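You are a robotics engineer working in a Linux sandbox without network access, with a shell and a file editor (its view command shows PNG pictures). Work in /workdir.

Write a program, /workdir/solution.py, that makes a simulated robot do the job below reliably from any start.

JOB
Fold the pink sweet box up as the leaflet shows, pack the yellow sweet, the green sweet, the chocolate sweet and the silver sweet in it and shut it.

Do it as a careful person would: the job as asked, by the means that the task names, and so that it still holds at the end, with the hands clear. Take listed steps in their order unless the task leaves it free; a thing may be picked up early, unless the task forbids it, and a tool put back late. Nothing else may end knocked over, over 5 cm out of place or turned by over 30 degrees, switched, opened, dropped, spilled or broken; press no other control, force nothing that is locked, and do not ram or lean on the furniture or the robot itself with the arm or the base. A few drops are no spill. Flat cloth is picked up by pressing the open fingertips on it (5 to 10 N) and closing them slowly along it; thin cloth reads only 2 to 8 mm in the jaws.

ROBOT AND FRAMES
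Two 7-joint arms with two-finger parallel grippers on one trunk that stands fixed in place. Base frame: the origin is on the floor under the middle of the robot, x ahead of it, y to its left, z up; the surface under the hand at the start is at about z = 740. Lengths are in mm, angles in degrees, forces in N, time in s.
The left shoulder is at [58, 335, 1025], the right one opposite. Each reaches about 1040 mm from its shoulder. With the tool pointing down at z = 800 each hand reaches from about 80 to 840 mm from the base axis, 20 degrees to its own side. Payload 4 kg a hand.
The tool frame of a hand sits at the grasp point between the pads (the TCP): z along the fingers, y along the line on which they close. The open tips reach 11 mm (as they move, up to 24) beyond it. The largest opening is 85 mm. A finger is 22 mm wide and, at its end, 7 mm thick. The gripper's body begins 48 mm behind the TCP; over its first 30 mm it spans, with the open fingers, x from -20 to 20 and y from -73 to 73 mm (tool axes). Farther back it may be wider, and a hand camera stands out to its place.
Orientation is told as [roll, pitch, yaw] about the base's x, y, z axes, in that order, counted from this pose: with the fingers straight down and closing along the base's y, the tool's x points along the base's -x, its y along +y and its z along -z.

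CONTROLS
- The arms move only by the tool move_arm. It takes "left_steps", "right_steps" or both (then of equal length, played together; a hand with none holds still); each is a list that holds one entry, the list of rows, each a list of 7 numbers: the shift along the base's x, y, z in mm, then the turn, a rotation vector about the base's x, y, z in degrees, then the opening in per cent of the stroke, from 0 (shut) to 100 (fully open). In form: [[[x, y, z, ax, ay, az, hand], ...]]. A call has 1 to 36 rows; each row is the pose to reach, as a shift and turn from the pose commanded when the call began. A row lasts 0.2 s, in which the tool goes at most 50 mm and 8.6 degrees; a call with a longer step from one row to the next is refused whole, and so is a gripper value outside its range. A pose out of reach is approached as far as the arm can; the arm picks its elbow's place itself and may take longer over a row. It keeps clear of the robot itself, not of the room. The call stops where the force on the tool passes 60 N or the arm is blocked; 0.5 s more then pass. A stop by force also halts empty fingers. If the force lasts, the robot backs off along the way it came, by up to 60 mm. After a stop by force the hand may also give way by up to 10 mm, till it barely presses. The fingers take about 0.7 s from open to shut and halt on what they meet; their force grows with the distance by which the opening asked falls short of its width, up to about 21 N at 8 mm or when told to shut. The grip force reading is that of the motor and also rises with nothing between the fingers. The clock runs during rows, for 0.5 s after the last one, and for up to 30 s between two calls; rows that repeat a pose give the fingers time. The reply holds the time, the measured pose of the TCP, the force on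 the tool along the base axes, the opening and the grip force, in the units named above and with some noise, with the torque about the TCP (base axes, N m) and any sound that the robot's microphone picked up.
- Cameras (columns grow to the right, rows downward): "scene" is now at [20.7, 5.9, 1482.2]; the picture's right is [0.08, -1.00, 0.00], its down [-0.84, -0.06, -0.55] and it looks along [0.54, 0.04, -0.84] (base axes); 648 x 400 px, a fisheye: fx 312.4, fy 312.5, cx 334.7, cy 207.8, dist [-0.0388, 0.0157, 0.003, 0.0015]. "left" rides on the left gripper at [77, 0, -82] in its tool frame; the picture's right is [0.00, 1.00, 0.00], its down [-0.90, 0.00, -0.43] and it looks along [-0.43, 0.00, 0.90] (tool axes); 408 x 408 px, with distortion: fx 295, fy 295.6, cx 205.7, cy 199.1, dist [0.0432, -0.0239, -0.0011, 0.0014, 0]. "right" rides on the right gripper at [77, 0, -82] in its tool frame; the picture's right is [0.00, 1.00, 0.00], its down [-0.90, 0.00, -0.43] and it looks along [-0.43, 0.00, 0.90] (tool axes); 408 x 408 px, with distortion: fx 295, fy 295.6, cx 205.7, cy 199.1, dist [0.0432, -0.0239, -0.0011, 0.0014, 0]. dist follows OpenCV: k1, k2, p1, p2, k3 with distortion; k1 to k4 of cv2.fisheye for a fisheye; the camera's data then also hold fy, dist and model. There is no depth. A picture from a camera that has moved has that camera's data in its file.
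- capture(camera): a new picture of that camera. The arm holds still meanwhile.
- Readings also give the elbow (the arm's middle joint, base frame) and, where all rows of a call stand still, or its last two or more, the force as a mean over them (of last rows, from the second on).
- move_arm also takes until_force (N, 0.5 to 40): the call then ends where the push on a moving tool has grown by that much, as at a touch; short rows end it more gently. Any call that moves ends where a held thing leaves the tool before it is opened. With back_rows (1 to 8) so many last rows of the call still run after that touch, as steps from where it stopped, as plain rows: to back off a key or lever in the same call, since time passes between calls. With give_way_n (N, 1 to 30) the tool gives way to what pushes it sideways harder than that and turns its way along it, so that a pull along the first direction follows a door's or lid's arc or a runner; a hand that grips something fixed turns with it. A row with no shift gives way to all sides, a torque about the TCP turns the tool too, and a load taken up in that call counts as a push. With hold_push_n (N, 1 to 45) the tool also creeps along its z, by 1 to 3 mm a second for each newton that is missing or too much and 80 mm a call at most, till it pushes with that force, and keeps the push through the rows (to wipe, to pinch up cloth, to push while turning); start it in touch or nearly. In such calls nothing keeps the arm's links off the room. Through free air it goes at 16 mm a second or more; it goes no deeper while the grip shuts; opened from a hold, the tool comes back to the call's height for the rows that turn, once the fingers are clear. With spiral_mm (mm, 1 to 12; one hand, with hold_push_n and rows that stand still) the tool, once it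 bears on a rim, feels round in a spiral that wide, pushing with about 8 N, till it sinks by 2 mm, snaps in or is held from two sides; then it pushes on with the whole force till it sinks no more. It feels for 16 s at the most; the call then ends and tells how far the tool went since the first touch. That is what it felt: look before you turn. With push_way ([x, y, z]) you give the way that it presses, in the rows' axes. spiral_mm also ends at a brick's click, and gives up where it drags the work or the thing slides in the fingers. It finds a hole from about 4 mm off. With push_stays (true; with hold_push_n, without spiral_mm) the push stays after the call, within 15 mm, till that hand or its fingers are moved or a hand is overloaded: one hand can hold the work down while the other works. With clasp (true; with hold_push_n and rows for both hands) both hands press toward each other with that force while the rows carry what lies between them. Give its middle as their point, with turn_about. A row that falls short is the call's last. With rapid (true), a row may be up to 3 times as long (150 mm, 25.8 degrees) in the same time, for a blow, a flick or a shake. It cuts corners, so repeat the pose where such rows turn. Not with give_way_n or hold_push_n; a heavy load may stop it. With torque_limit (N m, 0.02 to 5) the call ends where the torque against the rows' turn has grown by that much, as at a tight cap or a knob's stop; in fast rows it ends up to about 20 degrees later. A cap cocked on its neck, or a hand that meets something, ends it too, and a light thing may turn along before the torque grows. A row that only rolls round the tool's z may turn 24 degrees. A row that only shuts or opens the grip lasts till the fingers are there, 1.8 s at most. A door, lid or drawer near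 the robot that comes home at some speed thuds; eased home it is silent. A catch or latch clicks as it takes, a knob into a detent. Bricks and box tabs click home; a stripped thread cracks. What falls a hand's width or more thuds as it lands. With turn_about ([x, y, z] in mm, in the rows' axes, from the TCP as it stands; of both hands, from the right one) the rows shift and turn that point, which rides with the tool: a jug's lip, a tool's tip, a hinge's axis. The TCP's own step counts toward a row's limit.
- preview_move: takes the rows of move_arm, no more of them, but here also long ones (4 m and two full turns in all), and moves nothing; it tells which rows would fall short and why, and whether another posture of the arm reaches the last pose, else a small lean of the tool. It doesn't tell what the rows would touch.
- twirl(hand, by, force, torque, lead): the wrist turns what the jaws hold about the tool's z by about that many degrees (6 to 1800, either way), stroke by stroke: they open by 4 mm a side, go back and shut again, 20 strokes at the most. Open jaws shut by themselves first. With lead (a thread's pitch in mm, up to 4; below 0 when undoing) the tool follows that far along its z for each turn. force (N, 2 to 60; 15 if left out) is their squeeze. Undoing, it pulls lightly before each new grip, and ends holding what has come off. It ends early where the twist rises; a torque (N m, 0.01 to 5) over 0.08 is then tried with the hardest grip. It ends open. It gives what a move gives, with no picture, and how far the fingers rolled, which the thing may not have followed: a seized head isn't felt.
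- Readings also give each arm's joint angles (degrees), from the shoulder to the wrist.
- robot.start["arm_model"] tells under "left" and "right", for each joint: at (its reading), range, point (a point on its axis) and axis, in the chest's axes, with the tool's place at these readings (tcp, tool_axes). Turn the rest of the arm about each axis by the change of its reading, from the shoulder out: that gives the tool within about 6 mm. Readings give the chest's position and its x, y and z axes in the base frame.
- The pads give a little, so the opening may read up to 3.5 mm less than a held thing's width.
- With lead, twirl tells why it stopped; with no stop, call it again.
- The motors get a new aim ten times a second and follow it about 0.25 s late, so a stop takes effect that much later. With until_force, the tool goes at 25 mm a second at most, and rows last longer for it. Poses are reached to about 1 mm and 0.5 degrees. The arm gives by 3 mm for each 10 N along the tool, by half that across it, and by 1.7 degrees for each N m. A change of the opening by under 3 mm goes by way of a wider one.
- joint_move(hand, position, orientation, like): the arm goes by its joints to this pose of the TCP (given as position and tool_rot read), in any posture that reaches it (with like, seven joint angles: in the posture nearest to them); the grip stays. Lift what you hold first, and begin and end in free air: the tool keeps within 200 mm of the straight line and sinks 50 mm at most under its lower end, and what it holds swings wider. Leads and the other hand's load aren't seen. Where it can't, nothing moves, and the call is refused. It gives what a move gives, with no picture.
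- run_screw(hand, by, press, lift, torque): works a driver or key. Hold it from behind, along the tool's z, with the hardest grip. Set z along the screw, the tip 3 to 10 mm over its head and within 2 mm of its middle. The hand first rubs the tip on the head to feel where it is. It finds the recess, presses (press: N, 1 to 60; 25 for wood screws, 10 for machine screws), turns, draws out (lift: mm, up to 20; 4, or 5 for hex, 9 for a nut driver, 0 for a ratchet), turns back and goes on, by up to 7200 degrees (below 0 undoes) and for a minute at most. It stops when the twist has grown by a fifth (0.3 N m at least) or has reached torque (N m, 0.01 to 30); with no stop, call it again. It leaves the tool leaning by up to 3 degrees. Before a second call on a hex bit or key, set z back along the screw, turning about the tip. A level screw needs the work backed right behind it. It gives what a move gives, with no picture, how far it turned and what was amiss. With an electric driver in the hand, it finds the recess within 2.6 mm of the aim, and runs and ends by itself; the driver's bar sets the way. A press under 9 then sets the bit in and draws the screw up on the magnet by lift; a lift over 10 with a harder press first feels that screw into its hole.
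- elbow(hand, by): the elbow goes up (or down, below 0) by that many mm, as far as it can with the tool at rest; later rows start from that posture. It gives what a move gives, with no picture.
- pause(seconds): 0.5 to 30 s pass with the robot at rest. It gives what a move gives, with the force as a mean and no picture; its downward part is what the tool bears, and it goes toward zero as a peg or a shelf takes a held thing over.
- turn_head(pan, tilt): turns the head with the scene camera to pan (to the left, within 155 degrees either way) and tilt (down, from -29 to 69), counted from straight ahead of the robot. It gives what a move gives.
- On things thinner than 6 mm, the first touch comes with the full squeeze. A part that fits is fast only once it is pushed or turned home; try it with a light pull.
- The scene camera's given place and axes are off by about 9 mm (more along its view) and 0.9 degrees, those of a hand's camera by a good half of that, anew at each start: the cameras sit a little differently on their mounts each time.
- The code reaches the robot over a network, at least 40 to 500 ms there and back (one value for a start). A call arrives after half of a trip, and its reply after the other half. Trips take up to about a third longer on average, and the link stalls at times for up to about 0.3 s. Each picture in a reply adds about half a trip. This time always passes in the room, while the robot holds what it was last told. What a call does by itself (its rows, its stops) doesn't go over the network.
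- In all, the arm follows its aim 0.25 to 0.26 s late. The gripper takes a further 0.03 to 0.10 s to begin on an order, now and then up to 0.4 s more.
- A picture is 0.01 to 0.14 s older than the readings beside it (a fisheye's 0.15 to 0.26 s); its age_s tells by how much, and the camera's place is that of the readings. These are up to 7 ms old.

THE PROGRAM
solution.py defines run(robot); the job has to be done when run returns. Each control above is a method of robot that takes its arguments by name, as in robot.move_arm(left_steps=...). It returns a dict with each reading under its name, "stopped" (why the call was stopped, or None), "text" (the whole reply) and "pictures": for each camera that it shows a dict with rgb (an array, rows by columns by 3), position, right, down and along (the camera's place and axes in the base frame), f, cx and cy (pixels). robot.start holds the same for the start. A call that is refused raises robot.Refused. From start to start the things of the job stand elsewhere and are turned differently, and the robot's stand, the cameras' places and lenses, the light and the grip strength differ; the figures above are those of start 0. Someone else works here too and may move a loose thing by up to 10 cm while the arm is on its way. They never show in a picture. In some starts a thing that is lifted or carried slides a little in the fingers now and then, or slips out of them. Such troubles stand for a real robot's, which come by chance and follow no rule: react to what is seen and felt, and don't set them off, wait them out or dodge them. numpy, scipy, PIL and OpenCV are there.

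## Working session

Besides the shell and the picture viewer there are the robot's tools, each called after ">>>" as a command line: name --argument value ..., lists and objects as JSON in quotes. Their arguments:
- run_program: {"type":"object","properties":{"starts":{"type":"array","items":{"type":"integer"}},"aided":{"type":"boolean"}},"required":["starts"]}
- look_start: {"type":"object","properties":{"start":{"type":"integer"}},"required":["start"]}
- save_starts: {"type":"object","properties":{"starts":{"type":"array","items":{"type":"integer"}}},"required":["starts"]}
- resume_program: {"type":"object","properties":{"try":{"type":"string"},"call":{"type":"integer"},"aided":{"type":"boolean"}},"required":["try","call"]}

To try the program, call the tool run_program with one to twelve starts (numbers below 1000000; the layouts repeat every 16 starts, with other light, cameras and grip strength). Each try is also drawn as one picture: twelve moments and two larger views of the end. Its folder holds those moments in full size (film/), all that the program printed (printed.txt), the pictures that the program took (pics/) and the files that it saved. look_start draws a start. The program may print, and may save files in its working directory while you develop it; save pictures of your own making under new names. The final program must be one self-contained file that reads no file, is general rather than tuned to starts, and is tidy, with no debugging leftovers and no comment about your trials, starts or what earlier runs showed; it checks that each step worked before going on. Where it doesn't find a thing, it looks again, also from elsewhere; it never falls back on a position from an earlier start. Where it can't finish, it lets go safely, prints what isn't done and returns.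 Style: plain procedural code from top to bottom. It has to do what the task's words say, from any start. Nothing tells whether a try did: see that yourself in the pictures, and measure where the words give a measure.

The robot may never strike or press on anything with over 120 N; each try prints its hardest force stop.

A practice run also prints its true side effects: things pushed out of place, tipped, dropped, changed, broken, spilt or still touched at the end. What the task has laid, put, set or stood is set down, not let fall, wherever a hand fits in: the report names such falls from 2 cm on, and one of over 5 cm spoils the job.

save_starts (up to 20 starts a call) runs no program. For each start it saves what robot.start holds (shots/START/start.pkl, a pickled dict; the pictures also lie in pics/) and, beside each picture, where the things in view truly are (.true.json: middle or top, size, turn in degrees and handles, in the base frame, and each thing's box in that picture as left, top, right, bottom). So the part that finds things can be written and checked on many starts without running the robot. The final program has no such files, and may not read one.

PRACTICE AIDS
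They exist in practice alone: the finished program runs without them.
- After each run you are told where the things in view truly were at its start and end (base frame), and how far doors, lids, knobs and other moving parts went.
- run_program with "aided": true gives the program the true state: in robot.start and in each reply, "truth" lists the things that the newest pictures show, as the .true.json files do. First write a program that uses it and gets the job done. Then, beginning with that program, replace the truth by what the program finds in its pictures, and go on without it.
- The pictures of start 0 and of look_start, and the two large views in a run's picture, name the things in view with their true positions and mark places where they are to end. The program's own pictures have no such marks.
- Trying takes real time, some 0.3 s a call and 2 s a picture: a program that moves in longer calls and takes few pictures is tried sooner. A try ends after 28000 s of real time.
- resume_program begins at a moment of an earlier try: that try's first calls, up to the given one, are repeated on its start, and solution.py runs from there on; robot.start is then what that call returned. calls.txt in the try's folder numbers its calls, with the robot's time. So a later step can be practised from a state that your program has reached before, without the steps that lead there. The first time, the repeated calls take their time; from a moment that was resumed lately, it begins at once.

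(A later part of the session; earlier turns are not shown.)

```bash
cd /workdir && cat src/c_move.py src/d_fold.py
```

```text
# ---------------------------------------------------------------- moving the hands

def measured(hand):
    angles = Rotation.from_euler('xyz', READ[hand + '_tool_rot'], degrees=True)
    return np.array(READ[hand + '_position'], float), angles.as_matrix() @ FINGERS_DOWN


def resync(hand):
    AIM[hand] = (*measured(hand), AIM[hand][2])


def tip_length(opening):
    return 24 - 13 * (opening / 100) ** 2


def tip(hand):
    """Where the middle of the fingertips is, in the box frame."""
    position, rot = measured(hand)
    return to_box(position + rot[:, 2] * tip_length(AIM[hand][2]))


def force(hand):
    return np.array(READ[hand + '_wrist_force']) @ turn(0, 0, NOW['place'][2])


def world_pose(point, camera, opening=0, tilt=np.eye(3)):
    """Fingertips down at a point of the base frame, the hand's camera toward this bearing."""
    rot = tilt @ turn(0, 0, camera + 180) @ FINGERS_DOWN
    return np.asarray(point, float) - rot[:, 2] * tip_length(opening), rot, opening


def pose(u, v, z, camera, lean=0, opening=0, lean_u=0):
    """Fingertips at a point of the box frame, the hand leaning toward +v and toward +u."""
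    tilt = turn(0, 0, NOW['place'][2]) @ turn(-lean, lean_u, 0)
    return world_pose(to_world([u, v, z]), camera, opening, tilt)


def least_lean(hand, goal, most):
    """The least lean at which the pose goal(lean) keeps the wrist far enough from its shoulder."""
    for lean in range(most):
        position, rot, _ = goal(lean)
        if np.linalg.norm(position - 280 * rot[:, 2] - SHOULDERS[hand]) > 262:
            return lean
    return most


def shifted(hand, du=0, dv=0, dz=0):
    position, rot, opening = AIM[hand]
    return position + turn(0, 0, NOW['place'][2]) @ [du, dv, dz], rot, opening


def compliance(hand):
    """How far the tool gives for each newton (mm/N), from the arm's posture."""
    model = NOW['robot'].start['arm_model'][hand]
    position, tool = measured(hand)
    rot, shift = np.array(READ['chest axes']).T, np.array(READ['chest position'])
    levers = []
    for point, axis, zero, angle in zip(model['point'], model['axis'], model['at'],
                                        READ[hand + '_joint angles']):
        point, axis = rot @ point + shift, rot @ axis
        levers.append(np.cross(axis, position - point))
        swing = turn(*axis * (angle - zero))
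        rot, shift = swing @ rot, swing @ (shift - point) + point
    levers = np.array(levers)
    joints = np.diag([1.1e-6] * 4 + [1.8e-6] * 3)
    return levers.T @ joints @ levers + 0.18 * np.outer(tool[:, 2], tool[:, 2]) + 0.12 * np.eye(3)


def pushing(hand, goal, push):
    """The pose to command so that the hand, held up at goal, pushes with this force (box frame)."""
    return goal[0] + compliance(hand) @ turn(0, 0, NOW['place'][2]) @ push, goal[1], goal[2]


def turn_between(a, b):
    return Rotation.from_matrix(b[1] @ a[1].T).as_rotvec(degrees=True)


def move(step=45, hold=0, left=None, right=None, **options):
    """Lead the hands through a pose or a list of poses; True if a touch ended the move early."""
    paths = {hand: path if isinstance(path, list) else [path]
             for hand, path in zip(HANDS, (left, right)) if path is not None}
    rows = [{hand: AIM[hand] for hand in paths}]
    for i in range(max(map(len, paths.values()))):
        start = rows[-1]
        goal = {hand: path[min(i, len(path) - 1)] for hand, path in paths.items()}
        count = int(np.ceil(max(max(1, np.linalg.norm(goal[h][0] - start[h][0]) / step,
                                    np.linalg.norm(turn_between(start[h], goal[h])) / 8) for h in paths)))
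        for share in np.arange(1, count + 1) / count:
            rows.append({h: (start[h][0] + (goal[h][0] - start[h][0]) * share,
                             turn(*turn_between(start[h], goal[h]) * share) @ start[h][1], goal[h][2])
                         for h in paths})
    rows = rows[1:] + rows[-1:] * hold
    while rows:
        far = any(np.linalg.norm(turn_between(AIM[h], row[h])) > 165 for row in rows[:36] for h in paths)
        batch = rows[:20 if far else 36]
        steps = {h + '_steps': [[[float(x) for x in (*(row[h][0] - AIM[h][0]),
                                                     *turn_between(AIM[h], row[h]), row[h][2])]
                                 for row in batch]] for h in paths}
        READ.update(NOW['robot'].move_arm(**steps, **options))
        AIM.update(batch[-1])
        done = len(batch)
        for hand in paths:
            if hand + ' hand out of reach' in READ['text']:
                if np.linalg.norm(measured(hand)[0] - AIM[hand][0]) > 3:
                    resync(hand)
        if READ['stopped']:
            for hand in paths:
                resync(hand)
            if 'left the tool' in READ['text'] and not NOW.get('carrying'):
                done = int(READ['text'].split('stopped in row ')[1].split()[0])
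            elif 'until_force' in options:
                return True
            else:
                raise Failed('a move was stopped: %s' % READ['stopped'])
        rows = rows[done:]
    return False


def go(hand, path, step=45, hold=0, **options):
    return move(step, hold, **{hand: path}, **options)


def go_by_joints(hand, goal, like=None):
    """Move in free air to an absolute pose, which also makes AIM exact again."""
    angles = Rotation.from_matrix(goal[1] @ FINGERS_DOWN).as_euler('xyz', degrees=True)
    READ.update(NOW['robot'].joint_move(
        hand=hand, position=[float(x) for x in goal[0]], orientation=[float(a) for a in angles],
        like=like or [float(a) for a in READ[hand + '_joint angles']]))
    AIM[hand] = (goal[0], goal[1], AIM[hand][2])


def press_down(hand, newtons, height):
    """Lower the shut fingers onto the card and leave them pressing; False if it isn't at this height."""
    touched = go(hand, shifted(hand, dz=height - 6 - tip(hand)[2]), 4, until_force=3)
    if not touched or abs(tip(hand)[2] - height) > 6:
        return False
    way = compliance(hand) @ -UP
    way /= np.linalg.norm(way)
    go(hand, AIM[hand], hold=7, hold_push_n=float(-newtons * way[2]), push_stays=True,
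       push_way=[float(x) for x in way])
    return True


def lift_off(hand, height=90):
    """Take the pressure off without dragging the card, and rise."""
    position, rot, opening = AIM[hand]
    unloaded = position + compliance(hand) @ READ[hand + '_wrist_force']
    go(hand, [(unloaded, rot, opening), (unloaded + 12 * UP, rot, opening)], 8, hold=1)
    resync(hand)
    go(hand, shifted(hand, dz=max(1, height - tip(hand)[2])))
    go_by_joints(hand, AIM[hand])


# ---------------------------------------------------------------- finding the box and laying it right

def park(opening=0):
    move(left=world_pose([400, 230, 1020], 90, opening), right=world_pose([400, -430, 1020], -90, opening))


def get_ready():
    """Bring both hands into postures from which they can turn freely over the table."""
    for hand in HANDS:
        AIM[hand] = (*measured(hand), 100)
    NOW['robot'].turn_head(pan=-8, tilt=55)
    move(left=(np.array([420.0, 200, 1050]), *AIM['left'][1:]),
         right=(np.array([420.0, -250, 1050]), *AIM['right'][1:]))
    go_by_joints('left', world_pose([420, 200, 1030], 90), [-30, 30, -20, 90, 10, 70, -90])
    go_by_joints('right', world_pose([420, -300, 1030], -90), [30, 30, -20, 90, 10, 70, -130])


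def survey():
    """Find the flat blank, measure the cameras' mounts on it and choose the working place."""
    for pan in (-8, -30, 15, -8):
        NOW['robot'].turn_head(pan=pan, tilt=55)
        park(100)
        MOUNT.clear()
        views = [look('scene')]
        place = search_box(views[0], range(-180, 180, 6))
        if place is None:
            continue
        middle = to_world([0, -60, 0], place)
        for height, left, right in ((220, 90, -90), (180, 0, 0), (90, 80, -90)):
            move(left=world_pose(middle + [0, 140, height], left, 100),
                 right=world_pose(middle + [0, -140, height], right, 100))
            views += [look('left'), look('right')]
        place = fit_box(views[:5], place, (36, 16), calibrate=True)[0]
        place = fit_box(views, place, (10, 5, 4), calibrate=True)[0]
        if max(mismatch([view], place, FOLDS) for view in views) < 0.15:
            NOW['place'] = place
            NOW['home'] = working_place(views[0])
            return
    raise Failed('the flat box was not found')


def locate(*cameras):
    """Look where the box is now; gives the pictures and how far it lies from where it was."""
    views = [look(camera) for camera in ('scene', *cameras)]
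    before = NOW['place']
    place = fit_box(views, before)[0]
    if mismatch(views[:1], place, FOLDS) > 0.12:
        guess = search_box(views[0], before[2] + np.arange(-60, 61, 6))
        if guess is not None:
            place = min(place, fit_box(views, guess)[0], key=lambda p: mismatch(views, p, FOLDS))
    if mismatch(views, place, FOLDS) > 0.35:
        raise Failed('the box is not to be seen as it should be')
    NOW['place'] = place
    return views, distance(place, before)


def inspect(hand, name, angles):
    """Look at which of these angles a panel stands, and whether the held box has crept."""
    views = [look('scene'), look(hand)]
    UNSURE.add(name)
    measure_fold(views, name, angles)
    NOW['place'] = fit_box(views, NOW['place'])[0]
    return measure_fold(views, name, angles)


def distance(place, other):
    return np.linalg.norm(place[:2] - other[:2]) + 2.5 * abs(wrap(place[2] - other[2]))


def slide_blank():
    """Slide the flat blank to the working place between two fingertips in corners of its outline."""
    corners = {'left': ([-95, 143.3], [-1, 1], 90), 'right': ([121.5, -143.3], [1, -0.5], -90)}
    for _ in range(6):
        start, home = NOW['place'], NOW['home']
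        if distance(start, home) < 12:
            return
        change = np.r_[home[:2] - start[:2], np.clip(wrap(home[2] - start[2]), -45, 45)]

        def in_corners(*stops):
            return {hand: [world_pose(to_world([*np.add(corner, np.multiply(way, out)), z], start + share * change),
                                      camera + start[2] + share * change[2]) for out, z, share in stops]
                    for hand, (corner, way, camera) in corners.items()}

        move(**in_corners((10, 130, 0)))
        if locate(*HANDS)[1] > 8:
            continue
        move(**in_corners((8, 12, 0)))
        move(3, hold=1, **in_corners((8, -1.5, 0), (-1, -1.5, 0)))
        move(10, hold=2, **in_corners(*[(-1, -1.5, share) for share in np.linspace(0, 1, 13)[1:]]))
        move(4, **in_corners((7, -1, 1), (7, 10, 1)))
        move(**in_corners((7, 130, 1)))
        NOW['place'] = start + change
        locate(*HANDS)
    raise Failed('the box could not be slid to a free place')


def hold_box(hand, spot, lean, newtons, other):
    """Press the box on the table at a spot (u, v, z), the other hand waiting at its pose other."""
    camera = 90 if hand == 'left' else -90
    free = HANDS[hand == 'left']
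    for _ in range(4):
        move(**{hand: pose(*spot[:2], 100, camera, lean), free: pose(*other)})
        if locate(hand)[1] > 8:
            continue
        height = spot[2] + HALF_FINGER * abs(cs(lean)[1])
        go(hand, pose(*spot[:2], height + 10, camera, lean), 30)
        if press_down(hand, newtons, height) and locate(*HANDS)[1] < 8:
            return
        lift_off(hand)
    raise Failed('the box could not be held down')


# ---------------------------------------------------------------- folding

def straight(length):
    """Where the edge of a plain panel is (outward, up) at a fold angle, less a way back along it."""
    return lambda angle, back=0: (length - back) * cs(angle)


def hooked(angle, back=0):
    """The same for the wall top and the inner wall, which share the bend and lift the front wall a little."""
    front = min(8, angle / 4) * np.clip((160 - angle) / 60, 0, 1)
    inner = min(angle / 2, max(14, angle - 150))
    return 51.1 * (cs(front) - [1, 0]) + 6.8 * cs(front + angle - inner) + (48.1 - back) * cs(front + angle)


def meet_edge(hand, hinge, way, length, camera, push, lean=0):
    """Slide the shut fingers along the table till they push on a panel's edge.

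    Gives a function for the pose at which the fingers' side is at (outward, up) from the
    hinge and pushes with the given force.
    """
    out = np.r_[way, 0.0]

    def at(x, z, fx=0, fz=0):
        point = np.r_[hinge, z + 6 * abs(cs(lean)[1])] + out * (x + HALF_FINGER)
        return pushing(hand, pose(*point, camera, lean), fx * out + fz * UP)

    go(hand, at(length + 10, 10), 25)
    go(hand, [at(length + 10, 0, 0, -5), at(length + 1, 0, -3, -5), at(length, 0, -push, -5),
              at(length, 0, -push, -2)], 3, hold=3)
    for i in range(3):
        felt, found = force(hand), (tip(hand)[:2] - hinge) @ way - HALF_FINGER
        if (felt @ out > push - 2 and felt[2] < 3.5) or found < length - 6 or i == 2:
            break
        go(hand, pushing(hand, AIM[hand], (felt @ out - push) * out + (felt[2] - 1.5) * UP), hold=3)
    lag = (to_box(AIM[hand][0]) - to_box(at(found, 0, -felt @ out)[0])) @ out
    offset = found - length if abs(found - length) < 6 else 0
    return lambda x, z, fx=0, fz=0: at(x + offset + lag * min(1, abs(fx) / 6), z, fx, fz)


def lifting_arc(at, shape, top, push):
    """Poses that raise an edge by friction while the fingers keep pushing on it."""
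    poses = []
    for angle in np.r_[1.5, 4, 8:top + 1:5.5]:
        (c, s), rub = cs(angle), min(3, angle / 5)
        poses.append(at(*shape(angle), -push * c - rub * s, -0.6 * push * s + rub * c))
    return poses


def crease(hand, name, hinge, way, length, camera, end, squeeze, shape=None, lean=0):
    """Raise a flat panel and bend it over to the angle end, from which it springs back part of the way."""
    shape = shape or straight(length)
    rest = 0.6 * end - 8

    def behind(angle, load=3):
        c, s = cs(angle)
        if angle <= 90:
            x, z = shape(angle)
            return at(x + 1, max(2, z - 13), -load - 7 * c * c, 1.5 * c)
        x, z = shape(angle, 10)
        return at(x + s, z + 1 - c, -load * s, load * c)

    for _ in range(4):
        at = meet_edge(hand, hinge, way, length, camera, 12, lean)
        go(hand, lifting_arc(at, shape, 47, 12), hold=1)
        again = [at(length - 2, length * 0.6), at(length + 6, length * 0.4), at(length + 6, 3), at(length + 6, 2)]
        go(hand, again + [behind(a) for a in (8, 8, 8, *range(14, min(110, end) + 1, 6))], 15, hold=1)
        go(hand, [behind(a, 3 + (squeeze - 3) * max(0, a - 140) / max(1, end - 140))
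                  for a in (*range(117, end, 7), end)], hold=5)
        go(hand, [behind(a, 0) for a in range(end, 90, -14)] + [at(14, length - 8), at(25, length + 25), at(50, 100)])
        if inspect(hand, name, np.linspace(rest, 0, 4)) == rest:
            return
    raise Failed('the %s could not be folded' % name)


def fold_side(end, hand, v):
    ears = (end + ' front ear', end + ' back ear')
    FOLDS.update(dict.fromkeys(ears, -37))
    UNSURE.update(ears)
    crease(hand, end + ' side', (ENDS[end] * 91.5, v), (ENDS[end], 0), 51, 0, 162, 24)


def fold_sides():
    """Fold both sides up; the right hand is left holding the box."""
    hold_box('left', (0, 40, 2), 30, 35, (150, -50, 100, 0))
    fold_side('far', 'right', -30)
    go('right', [pose(100, -120, 120, 0), pose(0, -150, 120, -90)])
    lift_off('left')
    go('left', pose(-60, 140, 110, 45))
    hold_box('right', (0, -30, 2), -30, 35, (-150, 60, 100, 0))
    fold_side('near', 'left', 40)
    go('left', [pose(-110, 110, 110, 0), pose(-60, 150, 110, 90)])


def turn_ear(hand, end, wall):
    """Sweep an ear of a standing side round its upright crease, well into the box."""
    su, sv = ENDS[end], 1 if wall == 'front' else -1

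    def behind(angle, z=15):
        c, s = cs(angle)
        along, normal = np.array([-su * s, sv * c]), np.array([su * c, sv * s])
        u, v = [su * 92, sv * 73.2] + 40 * along + normal * (10 * abs(c) + 11 * abs(s))
        lean = least_lean(hand, lambda a: pose(u, v, 15, 90 * sv, lean_u=a), 15)
        return pose(u, v, z, 90 * sv, lean_u=lean)

    for _ in range(3):
        go(hand, [behind(-66, 80), behind(-66)], 30)
        go(hand, [behind(a) for a in (*range(-50, 150, 12), 150)], hold=2)
        go(hand, [behind(a) for a in (*range(150, 60, -15), 55)] + [behind(55, 110)])
        if inspect(hand, '%s %s ear' % (end, wall), (81, -37)) > 0:
            return
    raise Failed('the %s %s ear could not be turned in' % (end, wall))


def fork(v, z, width, lean):
    """Open fingers astride the front wall, the outer pad's end at (v, z)."""
    c, s = cs(lean)
    return pose(0, v - width / 2 * c, z + width / 2 * s, 0, lean, float(np.clip(width / 0.85, 0, 100)))


def lift_front_wall():
    """Bend the front wall up far enough for a finger to get under it."""
    for _ in range(3):
        go('left', [pose(0, 175, 90, 90), pose(0, 170, 20, 90)])
        at = meet_edge('left', (0, 76.5), (0, 1), 52, 90, 10)
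        go('left', lifting_arc(at, straight(52), 54, 10), hold=1)
        go('left', [at(50, 31), at(60, 21)], 15)
        go('left', pose(0, 170, 90, 90))
        if inspect('left', 'front', (22, 0)) > 0:
            return
    raise Failed('the front wall could not be raised')


def roll_front_wall(start):
    """Raise the front wall from the angle start with one finger and turn the inner wall down with the other."""
    def under_wall(angle):
        if angle < 60:
            return [77.5, 1] + 51.1 * cs(angle) - 15 * cs(60)
        return [77.5, 1] + 36 * cs(angle)

    def over_inner_wall(angle):
        c, s = cs(angle)
        v, z = [69.7 - s, 52 + c] - np.interp(angle, [0, 60], [37, 43]) * cs(angle)
        lean = np.interp(angle, [-20, 0, 60], [30, 25, 0])
        width = (77.5 - v) / cs(lean)[0]
        return pushing('left', fork(77.5, z - width * cs(lean)[1], width, lean), [0, -2, -4 * c])

    v, z = under_wall(start)
    go('left', [fork(v + 30, 95, 85, 30), fork(v + 25, 45, 85, 30), fork(v + 8, z + 1.5, 85, 30)], 25)
    go('left', [pushing('left', fork(*under_wall(a), 85, 30), [0, -4, 0]) for a in range(start, 91, 5)], hold=1)
    go('left', [over_inner_wall(a) for a in range(-20, 66, 5)], 8, hold=1)


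def pinch_front_wall():
    """Pinch the inner wall at its lower edge and draw it up a little, till its tabs get to their slots."""
    for low in (11, 10, 9):
        if READ['left_gripper_width'] > 40:
            return
        go('left', fork(77.5, low, 28, 0), 8, hold=2)
        go('left', shifted('left', dz=np.clip(low - tip('left')[2], -6, 2)), hold=1)
        for v, rise in ((69, 0), (71, 3), (72, 6), (73, 9), (74, 11)):
            go('left', pose(0, v, low + rise, 0), hold=3)
            if READ['left_gripper_width'] < 11:
                go('left', pose(0, 73, 14, 0), hold=1)
                return


def fold_front():
    locate('left')
    for end in ENDS:
        turn_ear('left', end, 'front')
    go('left', pose(0, 200, 80, 90))
    crease('left', 'top', (0, 127.6), (0, 1), 54.9, 90, 145, 4, hooked)
    lift_front_wall()
    FOLDS.update({'near side': 90, 'far side': 90, 'near front ear': 90, 'far front ear': 90})
    for start in (18, 40, 40):
        roll_front_wall(start)
        pinch_front_wall()
        opening = min(100, READ['left_gripper_width'] / 0.85 + 35)
        go('left', (*shifted('left', dz=1)[:2], opening), hold=2)
        go('left', [shifted('left', dz=80), pose(0, 130, 120, 90)])
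        FOLDS.update(top=87, inner=93)
        if inspect('left', 'front', (90, 70, 50, 25)) == 90:
            break
    else:
        raise Failed('the front wall did not lock')
    go('left', pose(0, 73, 65, 90))
    go('left', pose(0, 73, 47, 90), 3, hold=2)
    go('left', pose(0, 73, 110, 90))
    UNSURE.intersection_update({'near back ear', 'far back ear'})
    lift_off('right')


def fold_back_ears():
    hold_box('left', (0, 0, 2), 20, 35, (0, -150, 100, -90))
    for end in ENDS:
        turn_ear('right', end, 'back')
    go('right', pose(60, -240, 100, -90))
    lift_off('left', 110)


def crease_lid():
    """Crease the wings square.  The flap keeps some spring: that is what holds the lid shut."""
    hold_box('left', (0, -150, 2), 25, 35, (140, -250, 100, 0))
    for end, s in (('far', 1), ('near', -1)):
        lean = -least_lean('right', lambda a: pose(s * 148, -225, 3, 0, -a), 36)
        go('right', [pose(s * 50, -280, 100, 0, lean), pose(s * 146, -235, 80, 0, lean)])
        crease('right', end + ' wing', (s * 87.5, -225), (s, 0), 40, 0, 168, 12, lean=lean)
    go('right', [pose(-50, -330, 90, 0), pose(0, -340, 50, -90)])
    crease('right', 'flap', (0, -271.4), (0, -1), 42.2, -90, 98, 3)
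    lift_off('left', 110)


def way_back(angle):
    """Direction (v, z) of a panel of the back that has been turned up by this angle in all."""
    return cs(angle) * [-1, 1]


def raise_back_wall():
    """Swing the back wall and the lid up by the near wing; they settle leaning back."""
    def on_wing(angle, opening, out=0):
        v, z = [-76.5, 1] + 137 * way_back(angle) + 10 * way_back(angle + 90) + out * way_back(angle + 60)
        return (*pose(-87, v, z, -90, angle - 30)[:2], opening)

    UNSURE.add('lid')
    for _ in range(3):
        hold_box('left', (45, -15, 2), 25, 25, (0, -340, 150, -90))
        start = FOLDS.get('back', 0)
        go('right', [on_wing(start, 35, 90), on_wing(start, 35)], 25)
        go('right', on_wing(start, 0), hold=1)
        go('right', [on_wing(a, 0) for a in np.arange(75, start, -3)[::-1]], hold=2)
        go('right', [on_wing(a, 0) for a in range(70, 34, -5)], hold=1)
        go('right', on_wing(35, 35), hold=1)
        go('right', on_wing(35, 35, 90), 25)
        go('right', pose(0, -400, 250, -90))
        lift_off('left', 110)
        if inspect('right', 'back', range(0, 50, 4)) > 18:
            return
    raise Failed('the back wall could not be raised')
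```

```bash
cd /workdir && cat src/e_pack.py src/f_shut.py src/z_run.py; for f in src/debug.txt src/x1.txt src/x2.txt; do echo "--- $f"; cat $f; done; cat tmp/l.sh; cat tmp/m.py
```

```text
# ---------------------------------------------------------------- packing

def look_down(spot, height=150):
    go('left', world_pose([*spot[:2], TABLE + height], 90, 100))
    return look('left')


def find_sweet(name, hint):
    """A sweet's place (x, y) and how to grip it: near the hint, else where a wider look shows it."""
    for lookout in ((480, 220), (480, -120), (400, 420), (650, 100), None):
        if hint is not None:
            view = look_down(hint)
            score, spot, yaw = match_sweet(view, name, hint, 130)
            if score > 0.5:
                return spot, *best_grip(view, name, spot, yaw)
        if lookout:
            views = [look_down(lookout, 330), look('scene')]
            score, hint, _ = max((match_sweet(view, name, (500, 100), 400) for view in views), key=lambda m: m[0])
            hint = hint if score > 0.4 else None
    raise Failed('the %s sweet was not found' % name)


def pick_sweet(name, spot, bearing, width):
    """Grip a sweet low down, gently, and lift it; False if it isn't in the fingers afterwards."""
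    def over(height):
        return world_pose([*spot, TABLE + height], bearing, (width + 16) / 0.85)

    go('left', [over(130), over(70)])
    if go('left', over(30), 5, hold=1, until_force=5):
        return False
    score, seen, _ = match_sweet(look('left'), name, spot, 60)
    if score < 0.45 or np.linalg.norm(seen - spot) > 7:
        return False
    spot = (spot + seen) / 2
    if go('left', [over(27), over(9)], 5, until_force=5) and tip('left')[2] > 14:
        return False
    go('left', (*AIM['left'][:2], (width - 7) / 0.85), hold=3)
    NOW['carrying'] = True
    return carry(shifted('left', dz=64))


def carry(path):
    """Move the left hand with its sweet; False if the sweet is not or no longer in the fingers."""
    try:
        go('left', path, 30)
    except Failed:
        if 'left the tool' not in READ['text']:
            raise
        NOW['carrying'] = False
    if READ['left_gripper_width'] < AIM['left'][2] * 0.85 + 1.5:
        NOW['carrying'] = False
    return NOW['carrying']


def set_down():
    """Lower the sweet till it rests on something, let go and rise."""
    go('left', shifted('left', dz=-tip('left')[2]), 5, until_force=3)
    NOW['carrying'] = False
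    go('left', (*AIM['left'][:2], min(100, READ['left_gripper_width'] / 0.85 + 15)), hold=2)
    go('left', shifted('left', dz=100), 25)


def in_box(view, name):
    score, spot, _ = match_sweet(view, name, NOW['place'], 130)
    u, v, _ = to_box([*spot, TABLE])
    return score > 0.45 and abs(u) < 72 and abs(v + 2) < 54


def pack_sweet(name):
    u, v = SWEETS[name][4]
    hint = None
    for _ in range(6):
        if pick_sweet(name, *find_sweet(name, hint)) and carry(pose(u, v, 72, 90, 0, AIM['left'][2])):
            locate('left')
            if carry([pose(u, v, z, 90, 0, AIM['left'][2]) for z in (72, 22)]):
                set_down()
                if in_box(look_down(NOW['place']), name):
                    return
        hint = to_world(tip('left'))
        go('left', shifted('left', dz=max(5, 120 - tip('left')[2])), 25)


def pack_sweets():
    for name in SWEETS:
        pack_sweet(name)
    view = look_down(NOW['place'])
    missing = [name for name in SWEETS if not in_box(view, name)]
    if missing:
        raise Failed('not in the box: the %s sweet' % ', '.join(missing))


# ---------------------------------------------------------------- shutting the lid

def lid_point(back, lid, along):
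    return [-76.5, 1] + 51.1 * way_back(back) + along * way_back(back + lid)


def on_lid(back, lid, along, lean, gap=0, u=0, camera=-90):
    """Shut fingers with their nearer edge on the outside of the lid."""
    normal, across = way_back(back + lid - 90), cs(-lean)
    edge = HALF_FINGER * np.clip(6 * normal @ across, -1, 1) * across
    return pose(u, *(lid_point(back, lid, along) + normal * (1 + gap) + edge), camera, lean)


def on_flap(lid, flap, gap=0):
    """Shut fingers with their rear edge on the outside of the flap, the back wall being upright."""
    point = lid_point(90, lid, 143.8) + 18 * way_back(90 + lid + flap) + (1 + gap) * way_back(lid + flap)
    return pose(25, *(point + HALF_FINGER * cs(-25)), 90, 25)


def measure_lid():
    """Find the box and the angles at which its back wall and its lid stand."""
    move(left=pose(0, 130, 200, 90), right=pose(0, -330, 250, -90))
    views = [look(camera) for camera in ('scene', *HANDS)]
    pairs = [(back, lid) for back in range(20, 91, 10) for lid in range(-10, 96, 15)]
    back, lid = min(pairs, key=lambda p: mismatch(views, NOW['place'], {**FOLDS, 'back': p[0], 'lid': p[1]}))
    for step in (4, 2):
        pairs = [(back + i * step, lid + j * step) for i in range(-2, 3) for j in range(-2, 3)]
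        back, lid = min(pairs, key=lambda p: mismatch(views, NOW['place'], {**FOLDS, 'back': p[0], 'lid': p[1]}))
    FOLDS.update(back=back, lid=lid)
    return back, lid


def push_lid_over(back, lid):
    """The right hand brings the back wall upright and the lid over; the left takes it by the flap."""
    def behind(back, lid, gap=0):
        along, lean, u = (np.interp(back + lid, [30, end], span)
                          for end, span in ((90, [120, 105]), (153, [-50, -20]), (90, [0, -25])))
        return on_lid(back, lid, along, lean, gap, u)

    hold_box('left', (0, 73, 49), 42, 15, (0, -360, 200, -90, -30))
    position, rot, _ = behind(back, lid, 18)
    go('right', [(position - 90 * rot[:, 2], rot, 0), (position, rot, 0), behind(back, lid)], 25)
    go('right', [behind(b, lid) for b in np.arange(back, 90, 5)]
       + [behind(90, a) for a in (*np.arange(lid, 63, 4), 63)], hold=1)
    lift_off('left', 70)
    go('left', [shifted('left', dv=50), shifted('left', dv=50, dz=80), on_flap(62, 52, 25), on_flap(62, 53, 8)], 20)
    go('left', on_flap(62, 54), 4, hold=1)


def tuck_flap():
    """With the right hand behind the back wall, bend the flap and guide it in behind the front wall."""
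    go('right', [on_lid(90, 63, 105, -20, 25, -25), pose(0, -115, 130, -90, -10), pose(0, -115, 30, -90, -10),
                 pose(0, -100, 30, -90)], 25)
    go('right', pose(0, -90, 30, -90), 5, hold=1)
    flaps = np.arange(58, 99, 4)
    move(left=[pushing('left', on_flap(np.interp(a, [54, 102], [62, 69]), a), [0, *way_back(66 + a) * (50 - a) / 9])
               for a in flaps],
         right=[pushing('right', AIM['right'], [0, (a - 54) / 10, 0]) for a in flaps], hold=1)
    for _ in range(4):
        excess = tip('left')[1] - tip('right')[1] - HALF_FINGER * (1 + cs(25)[0]) - 139
        if abs(excess) < 0.7:
            break
        go('left', shifted('left', dv=-0.9 * excess), hold=2)
    go('left', shifted('left', dv=0.8, dz=68 - tip('left')[2]), 3, hold=1)
    go('left', shifted('left', dv=3, dz=-19), 3, until_force=4)
    go('left', shifted('left', dv=5, dz=-0.5), 1.5, hold=1)
    go('left', [shifted('left', dv=8, dz=1), shifted('left', dv=18, dz=8)], 2)


def press_lid():
    go('left', [pose(25, 100, 110, 90, 20), on_lid(90, 75, 128, 15, 15, camera=90)], 20)
    go('left', on_lid(90, 77, 128, 15, camera=90), 15)
    go('left', on_lid(90, 91, 128, 15, camera=90), 4, hold=1, until_force=10)
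    go('right', [shifted('right', dv=-20), shifted('right', dv=-60, dz=130)], 20)
    go('left', shifted('left', dz=30), 3)
    go('left', shifted('left', dv=60, dz=100))


def shut_lid():
    for _ in range(4):
        back, lid = measure_lid()
        if back > 80 and lid > 82:
            return
        push_lid_over(back, lid)
        tuck_flap()
        press_lid()
    raise Failed('the lid did not stay shut')


def run(robot):
    NOW['robot'] = robot
    READ.update(robot.start)
    get_ready()
    survey()
    slide_blank()
    fold_sides()
    fold_front()
    fold_back_ears()
    crease_lid()
    raise_back_wall()
    pack_sweets()
    shut_lid()
--- src/debug.txt


# ======== development logging
import time as _time
np.set_printoptions(suppress=True,precision=1,linewidth=200)
_T={}; _L=open('log.txt','w'); _SEEN=[]
def log(*a):
    print('%4.0f'%READ.get('time_s',0),*a,file=_L,flush=True)
def _take(r):
    if 'truth' in r:
        t=r['truth']; t=t['things'] if isinstance(t,dict) else t
        _SEEN[:]=[x['name'] for x in t]
        for x in t: _T[x['name']]=x
def _angles():
    return ' '.join(f"{''.join(w[0] for w in n[15:].split())}={t['now']:.0f}" for n,t in sorted(_T.items()) if 'now' in t and n in _SEEN and abs(t['now'])>1.5)
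def _err():
    b=_T.get('pink sweet box')
    return b and 'place' in NOW and NOW['place']-[*b['centre'][:2],wrap(b['yaw']+180)]
class _Robot:
    def __init__(s,r): s.r=r; s.start=r.start; s.Refused=r.Refused; s.n=0; s.j7={'left':0,'right':0}; _take(r.start)
    def __getattr__(s,name):
        def call(**k):
            r=getattr(s.r,name)(**k); s.n+=1; _take(r)
            if name!='capture':
                extra=[l for l in r['text'].split('\n') if l and not l.startswith(('time_s','left_','right_','chest','head','left joints','right joints')) and 'as much as was asked' not in l and 'stops so far' not in l]
                if extra and not ('until_force' in k and len(extra)==1 and 'left the' not in extra[0] and 'blocked' not in extra[0]): log('   ! call',s.n,name,extra)
                for h in HANDS: s.j7[h]=max(s.j7[h],abs(r[h+'_joint angles'][6]))
            return r
        return call
def _wrap(name,after):
    f=globals()[name]
    def g(*a,**k):
        r=f(*a,**k); after(r,*a,**k); return r
    globals()[name]=g
def _hand(h): return f"{h[0]} tip {tip(h)} F {force(h)}"
def _stage(n):
    def f(r,*a,**k):
        R=NOW['robot']; log('==',n,'call',R.n,'j7',R.j7,_angles()); R.j7={'left':0,'right':0}
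    _wrap(n,f)
_wrap('survey',lambda r:log('survey',NOW['place'],'err',_err(),'home',NOW['home'],{c:list(np.round(m,1).tolist()) for c,m in MOUNT.items()}))
_wrap('locate',lambda r,*c:log(' locate',NOW['robot'].n,c,'moved %.1f'%r[1],'err',_err(),'mis',[round(float(mismatch([v],NOW['place'],FOLDS)),2) for v in r[0]]))
_wrap('meet_edge',lambda r,h,hinge,way,L,*a:log('  edge',hinge,'off %.1f'%((tip(h)[:2]-hinge)@way-HALF_FINGER-L),_hand(h)))
_wrap('press_down',lambda r,h,*a:log('  press',r,_hand(h)))
def _sw(n): t=_T.get(n+' sweet'); return t and (np.array(t['centre']),t['yaw'],t.get('tilt'))
_wrap('match_sweet',lambda r,v,n,m,rad:n==_CUR[-1] and log('  match',NOW['robot'].n,v['camera'],n,rad,'%.2f'%r[0],'yaw',r[2],'err',_sw(n) and r[1]-_sw(n)[0][:2]))
_CUR=['']
_ps=pack_sweet
def pack_sweet(n): _CUR.append(n); return _ps(n)
_wrap('pick_sweet',lambda r,n,*a:log('  picked',n,r,a[1:],'w',READ['left_gripper_width'],'f',READ['left_gripper_force'],_hand('left'),_sw(n)))
_wrap('pack_sweet',lambda r,n:log('  packed',n,to_box(_sw(n)[0]),_sw(n)[1:]))
_M=[]
_wrap('measure_fold',lambda r,v,n,a:_M.append([round(float(mismatch(v,NOW['place'],{**FOLDS,n:x})),3) for x in a][:8]))
_wrap('inspect',lambda r,h,n,a:log('  inspect',n,'%.0f'%r,_M[-1],'err',_err(),_angles()))
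_wrap('measure_lid',lambda r:log('  lid',r,_angles(),_err()))
for _n in ('slide_blank','fold_sides','fold_front','fold_back_ears','crease_lid','raise_back_wall','pack_sweets','shut_lid'): _stage(_n)
_run=run
def run(robot):
    try: _run(_Robot(robot))
    except Failed as e: log('FAILED',e); print('FAILED',e)
    finally:
        if 'robot' in NOW: look('scene'); log('END',_angles(),_err())
_V=[]
def _after_move(r,*a,**k):
    if _V: log('     .',NOW['robot'].n,' | '.join(_hand(h)+' w%.1f'%READ[h+'_gripper_width'] for h in HANDS if h in k),_angles(),'STOP' if r else '')
_wrap('move',_after_move)
def _verbose(name):
    f=globals()[name]
    def g(*a,**k):
        _V.append(1)
        try: return f(*a,**k)
        finally: _V.pop()
    globals()[name]=g
def _stop_after(name):
    def f(*a,**k): raise Failed('stop after '+name)
    _wrap(name,f)
def _restore(robot,mount,folds):
    NOW['robot']=robot; READ.update(robot.start)
    b=_T['pink sweet box']; NOW['place']=np.array([*b['centre'][:2],wrap(b['yaw']+180)])
    for h in HANDS: AIM[h]=(*measured(h),READ[h+'_gripper_width']/.85)
    MOUNT.update({c:np.array(m) for c,m in mount.items()}); FOLDS.update(folds); UNSURE.update(('back','lid','flap','near wing','far wing','near back ear','far back ear'))
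_TUB={'front':90,'top':87,'inner':93,'back':24,'flap':51,**{e+' '+n:a for e in ENDS for n,a in (('side',90),('front ear',90),('back ear',81),('wing',93))}}
--- src/x1.txt
for _n in ('push_lid_over','tuck_flap','press_lid','set_down'): _verbose(_n)
--- src/x2.txt
for _n in ('push_lid_over','tuck_flap','press_lid','set_down'): _verbose(_n)
def _exp(robot):
    _restore(robot,{'left': [5.1, 2.5, -2.2, -0.2, -0.3, 0.1], 'right': [-4.4, -7.9, 6.2, -0.3, 0.5, -0.1], 'scene': [-0.2, -7.9, 8.0, -0.4, 0.7, 0.1]},_TUB)
    locate('right'); pack_sweets(); shut_lid()
_run=_exp
#!/bin/bash
# l.sh RUN_START pattern [n]: log from the first line that matches, without the wall angles
awk -v p="$2" '$0~p{f=1} f' /workdir/runs/$1/log.txt | head -${3:-200} | sed -E 's/ (iw=(8[7-9]|9[0-3])|wt=(8[6-9]|90)|[lr]be=8[0-9])//g; s/array//; s/np.float64//g; s/ (l|r)(fe|s)=(8[7-9]|90)//g; s/ fw=(89|90)//; s/ +/ /g; s/\[ /[/g' | cut -c1-${4:-230}
import sys,glob,cv2,numpy as np
# m.py RUN pattern [from] [to] [cols]: montage of pictures
run=glob.glob(f'/workdir/runs/{sys.argv[1]}_*')[0]; pat=sys.argv[2]
f=sorted(glob.glob(f'{run}/pics/*.png')); f=[x for x in f if any(p in x.split('/')[-1] for p in pat.split(','))]
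a=int(sys.argv[3]) if len(sys.argv)>3 else 0; b=int(sys.argv[4]) if len(sys.argv)>4 else 999; cols=int(sys.argv[5]) if len(sys.argv)>5 else 3
f=f[a:b]; ims=[]
for x in f:
    i=cv2.imread(x)
    if 'scene' in x: i=cv2.resize(i[40:312,200:472],(408,408),interpolation=cv2.INTER_CUBIC)
    i=i.copy(); cv2.putText(i,x.split('/')[-1][:-4],(4,16),0,.55,(0,255,255),2); ims.append(i)
while len(ims)%cols: ims.append(ims[0]*0)
cv2.imwrite('/workdir/tmp/a.png',np.vstack([np.hstack(ims[i:i+cols]) for i in range(0,len(ims),cols)])); print(len(f))
```

```bash
cd /workdir; ls; ls runs | tail -20
```

```text
__pycache__
build.sh
dev
pics
runs
shots
solution.py
src
start0
tmp
048_start13
049_start13
050_start13
051_start14
051_start7
052_start14
053_start14
053_start7
054_start12
054_start7
055_start3
055_start7
055_start9
056_start7
057_start7
058_start7
059_start7
060_start7
061_start7
062_start7
```

```bash
cd /workdir && tmp/l.sh 062_start7 "== pack_sweets" 70 220; cat runs/062_start7/calls.txt | tail -75 | cut -c1-110
```

```text
 570 == pack_sweets call 90 j7 {'left': 142.9, 'right': 39.5} bw=26 llw=94
 574 lid (18, 11) llw=94 lf=51 rlw=90 [-0.2 -0.2 0.2]
 582 . 95 l tip [-1.3 74.7 97.7] F [0.5 0. 0.2] w0.2 | r tip [-0.8 -359. 200. ] F [0. -0.6 0.1] w0.0 bw=26 lf=51 
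 582 locate 97 ('left',) moved 1.0 err [-0.1 -0.6 -0. ] mis [0.04, 0.02]
 585 . 98 l tip [-0.8 73.6 65.9] F [0.7 -0.8 0.6] w0.2 bw=26 lf=51 
 587 . 99 l tip [0.6 73.2 57.2] F [-0. 0.1 -0.3] w0.2 bw=26 lf=51 STOP
 589 . 100 l tip [0.6 75.1 54. ] F [-0.5 3. 14.8] w0.2 bw=25 lf=51 
 589 press True l tip [0.6 75.1 54. ] F [-0.5 3. 14.8]
 589 locate 103 ('left', 'right') moved 0.7 err [-0.2 -0.5 0.2] mis [0.04, 0.03, 0.14]
 594 . 104 r tip [-1.2 -237. 64.7] F [-0.6 -0.4 0.2] w0.0 lfe=91 llw=94 l=2 lf=51 rfe=91 rlw=90 
 601 . 105 r tip [-26.1 9.1 97.3] F [0.5 -0.8 0.7] w0.0 bw=90 lfe=91 l=63 lf=51 rfe=91 rlw=90 
 603 . 106 l tip [0.2 77.1 64.5] F [-0.4 0.2 -0.6] w0.2 bw=90 l=63 lf=51 rlw=90 
 604 . 107 l tip [0.3 78.2 70.5] F [-0.2 2.7 -1. ] w0.2 llw=94 l=63 lf=45 rlw=90 
 608 . 109 l tip [25.4 81.2 116.3] F [1. 0.5 0. ] w0.2 bw=90 l=63 lf=45 rlw=90 
 610 . 110 l tip [25.4 77.7 108.1] F [0.3 -0.3 0. ] w0.2 bw=90 l=63 lf=47 rlw=90 
 613 . 111 r tip [-0.6 -100.2 29.9] F [-0.2 0.2 -0.7] w0.0 bw=90 lbe=90 llw=94 l=62 lf=54 rbe=90 
 614 . 112 r tip [-1.7 -89.4 28.8] F [-0.9 -1.6 0. ] w0.0 bw=90 lbe=90 l=61 lf=54 rbe=90 rlw=90 
 618 . 113 l tip [25.1 72.3 82.4] F [-0.1 4.3 1.5] w0.2 | r tip [-0.6 -90.1 29.6] F [-0.1 -4.2 0.8] w0.0 bw=90 lbe=90 llw=94 l=68 lf=94 rbe=90 
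 619 . 114 l tip [25. 71.4 82.5] F [0.3 3.5 0.9] w0.2 bw=90 lbe=90 llw=94 l=68 lf=96 rbe=90 
 621 . 115 l tip [24.9 72.3 67.7] F [1.1 4.7 1.1] w0.2 bw=90 lbe=90 l=74 lf=102 rbe=90 
 623 . 116 l tip [24.3 74.9 54. ] F [0.9 4.5 1.7] w0.2 bw=89 lbe=90 l=80 lf=97 rbe=90 STOP
 625 . 117 l tip [23.9 77.1 53.7] F [0.4 0.8 -0.1] w0.2 bw=88 lbe=90 l=81 lf=95 rbe=90 
 628 . 118 l tip [24.2 95. 62.2] F [0.8 0.5 -0.8] w0.2 bw=67 l=48 rlw=90 
 630 . 119 l tip [0.5 28.9 104.5] F [-0.7 0.4 0. ] w0.2 bw=66 llw=94 l=49 lf=58 rlw=90 
 631 . 120 l tip [0.5 33.4 84.8] F [0.8 -0.9 -0.3] w0.2 bw=66 llw=94 l=49 lf=58 rlw=90 
 634 . 121 l tip [-0.5 37.4 53.2] F [0.6 0.7 1.8] w0.2 bw=66 l=51 lf=77 
 636 . 122 r tip [-0.9 -149.8 160.1] F [0.2 0. -0.2] w0.0 llw=94 l=56 lf=71 
 639 . 123 l tip [-1.4 37.3 84.1] F [-0.2 0.5 -0.2] w0.2 l=46 lf=58 rlw=90 
 640 . 124 l tip [-0.6 96.4 184.4] F [-0.6 0.4 -0.5] w0.2 bw=50 llw=94 l=46 lf=58 rlw=90 
 643 lid (98, 83) llw=94 l=46 lf=58 rlw=90 [-0.2 -19.5 0.2]
 643 == shut_lid call 128 j7 {'left': 125.2, 'right': 79.5} llw=94 l=46 lf=58 rlw=90
 643 END llw=94 l=46 lf=58 rlw=90 [-0.2 -19.5 0.2]
270 517.9 s move_arm
271 518.1 s capture
272 520.1 s move_arm
273 522.1 s move_arm
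274 523.4 s move_arm
275 526.8 s move_arm
276 527.0 s capture
277 527.4 s capture
278 529.4 s move_arm
279 531.3 s move_arm
280 532.9 s move_arm
281 535.1 s move_arm
282 536.3 s move_arm
283 536.5 s capture
284 539.8 s move_arm
285 540.0 s capture
286 540.4 s capture
287 544.2 s move_arm
288 544.5 s capture
289 547.1 s move_arm
290 549.7 s move_arm
291 549.9 s capture
292 552.1 s move_arm
293 553.9 s move_arm
294 555.2 s move_arm
295 559.3 s move_arm
296 559.5 s capture
297 559.9 s capture
298 561.7 s move_arm
299 563.6 s move_arm
300 565.1 s move_arm
301 567.4 s move_arm
302 568.7 s move_arm
303 568.9 s capture
304 570.4 s move_arm
305 570.7 s capture
306 573.7 s move_arm
307 573.9 s capture
308 574.3 s capture
309 574.7 s capture
310 582.3 s move_arm
311 582.5 s capture
312 582.9 s capture
313 585.3 s move_arm
314 586.9 s move_arm
315 589.2 s move_arm
316 589.4 s capture
317 589.8 s capture
318 590.2 s capture
319 594.4 s move_arm
320 601.2 s move_arm
321 602.9 s move_arm
322 603.9 s move_arm
323 604.8 s joint_move
324 607.9 s move_arm
325 609.5 s move_arm
326 612.8 s move_arm
327 614.3 s move_arm
328 617.5 s move_arm
329 618.9 s move_arm
330 620.8 s move_arm
331 623.1 s move_arm
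332 624.8 s move_arm
333 627.9 s move_arm
334 630.1 s move_arm
335 631.2 s move_arm
336 633.8 s move_arm
337 636.4 s move_arm
338 639.2 s move_arm
339 640.5 s move_arm
340 643.0 s move_arm
341 643.2 s capture
342 643.6 s capture
343 644.0 s capture
344 648.4 s capture
```

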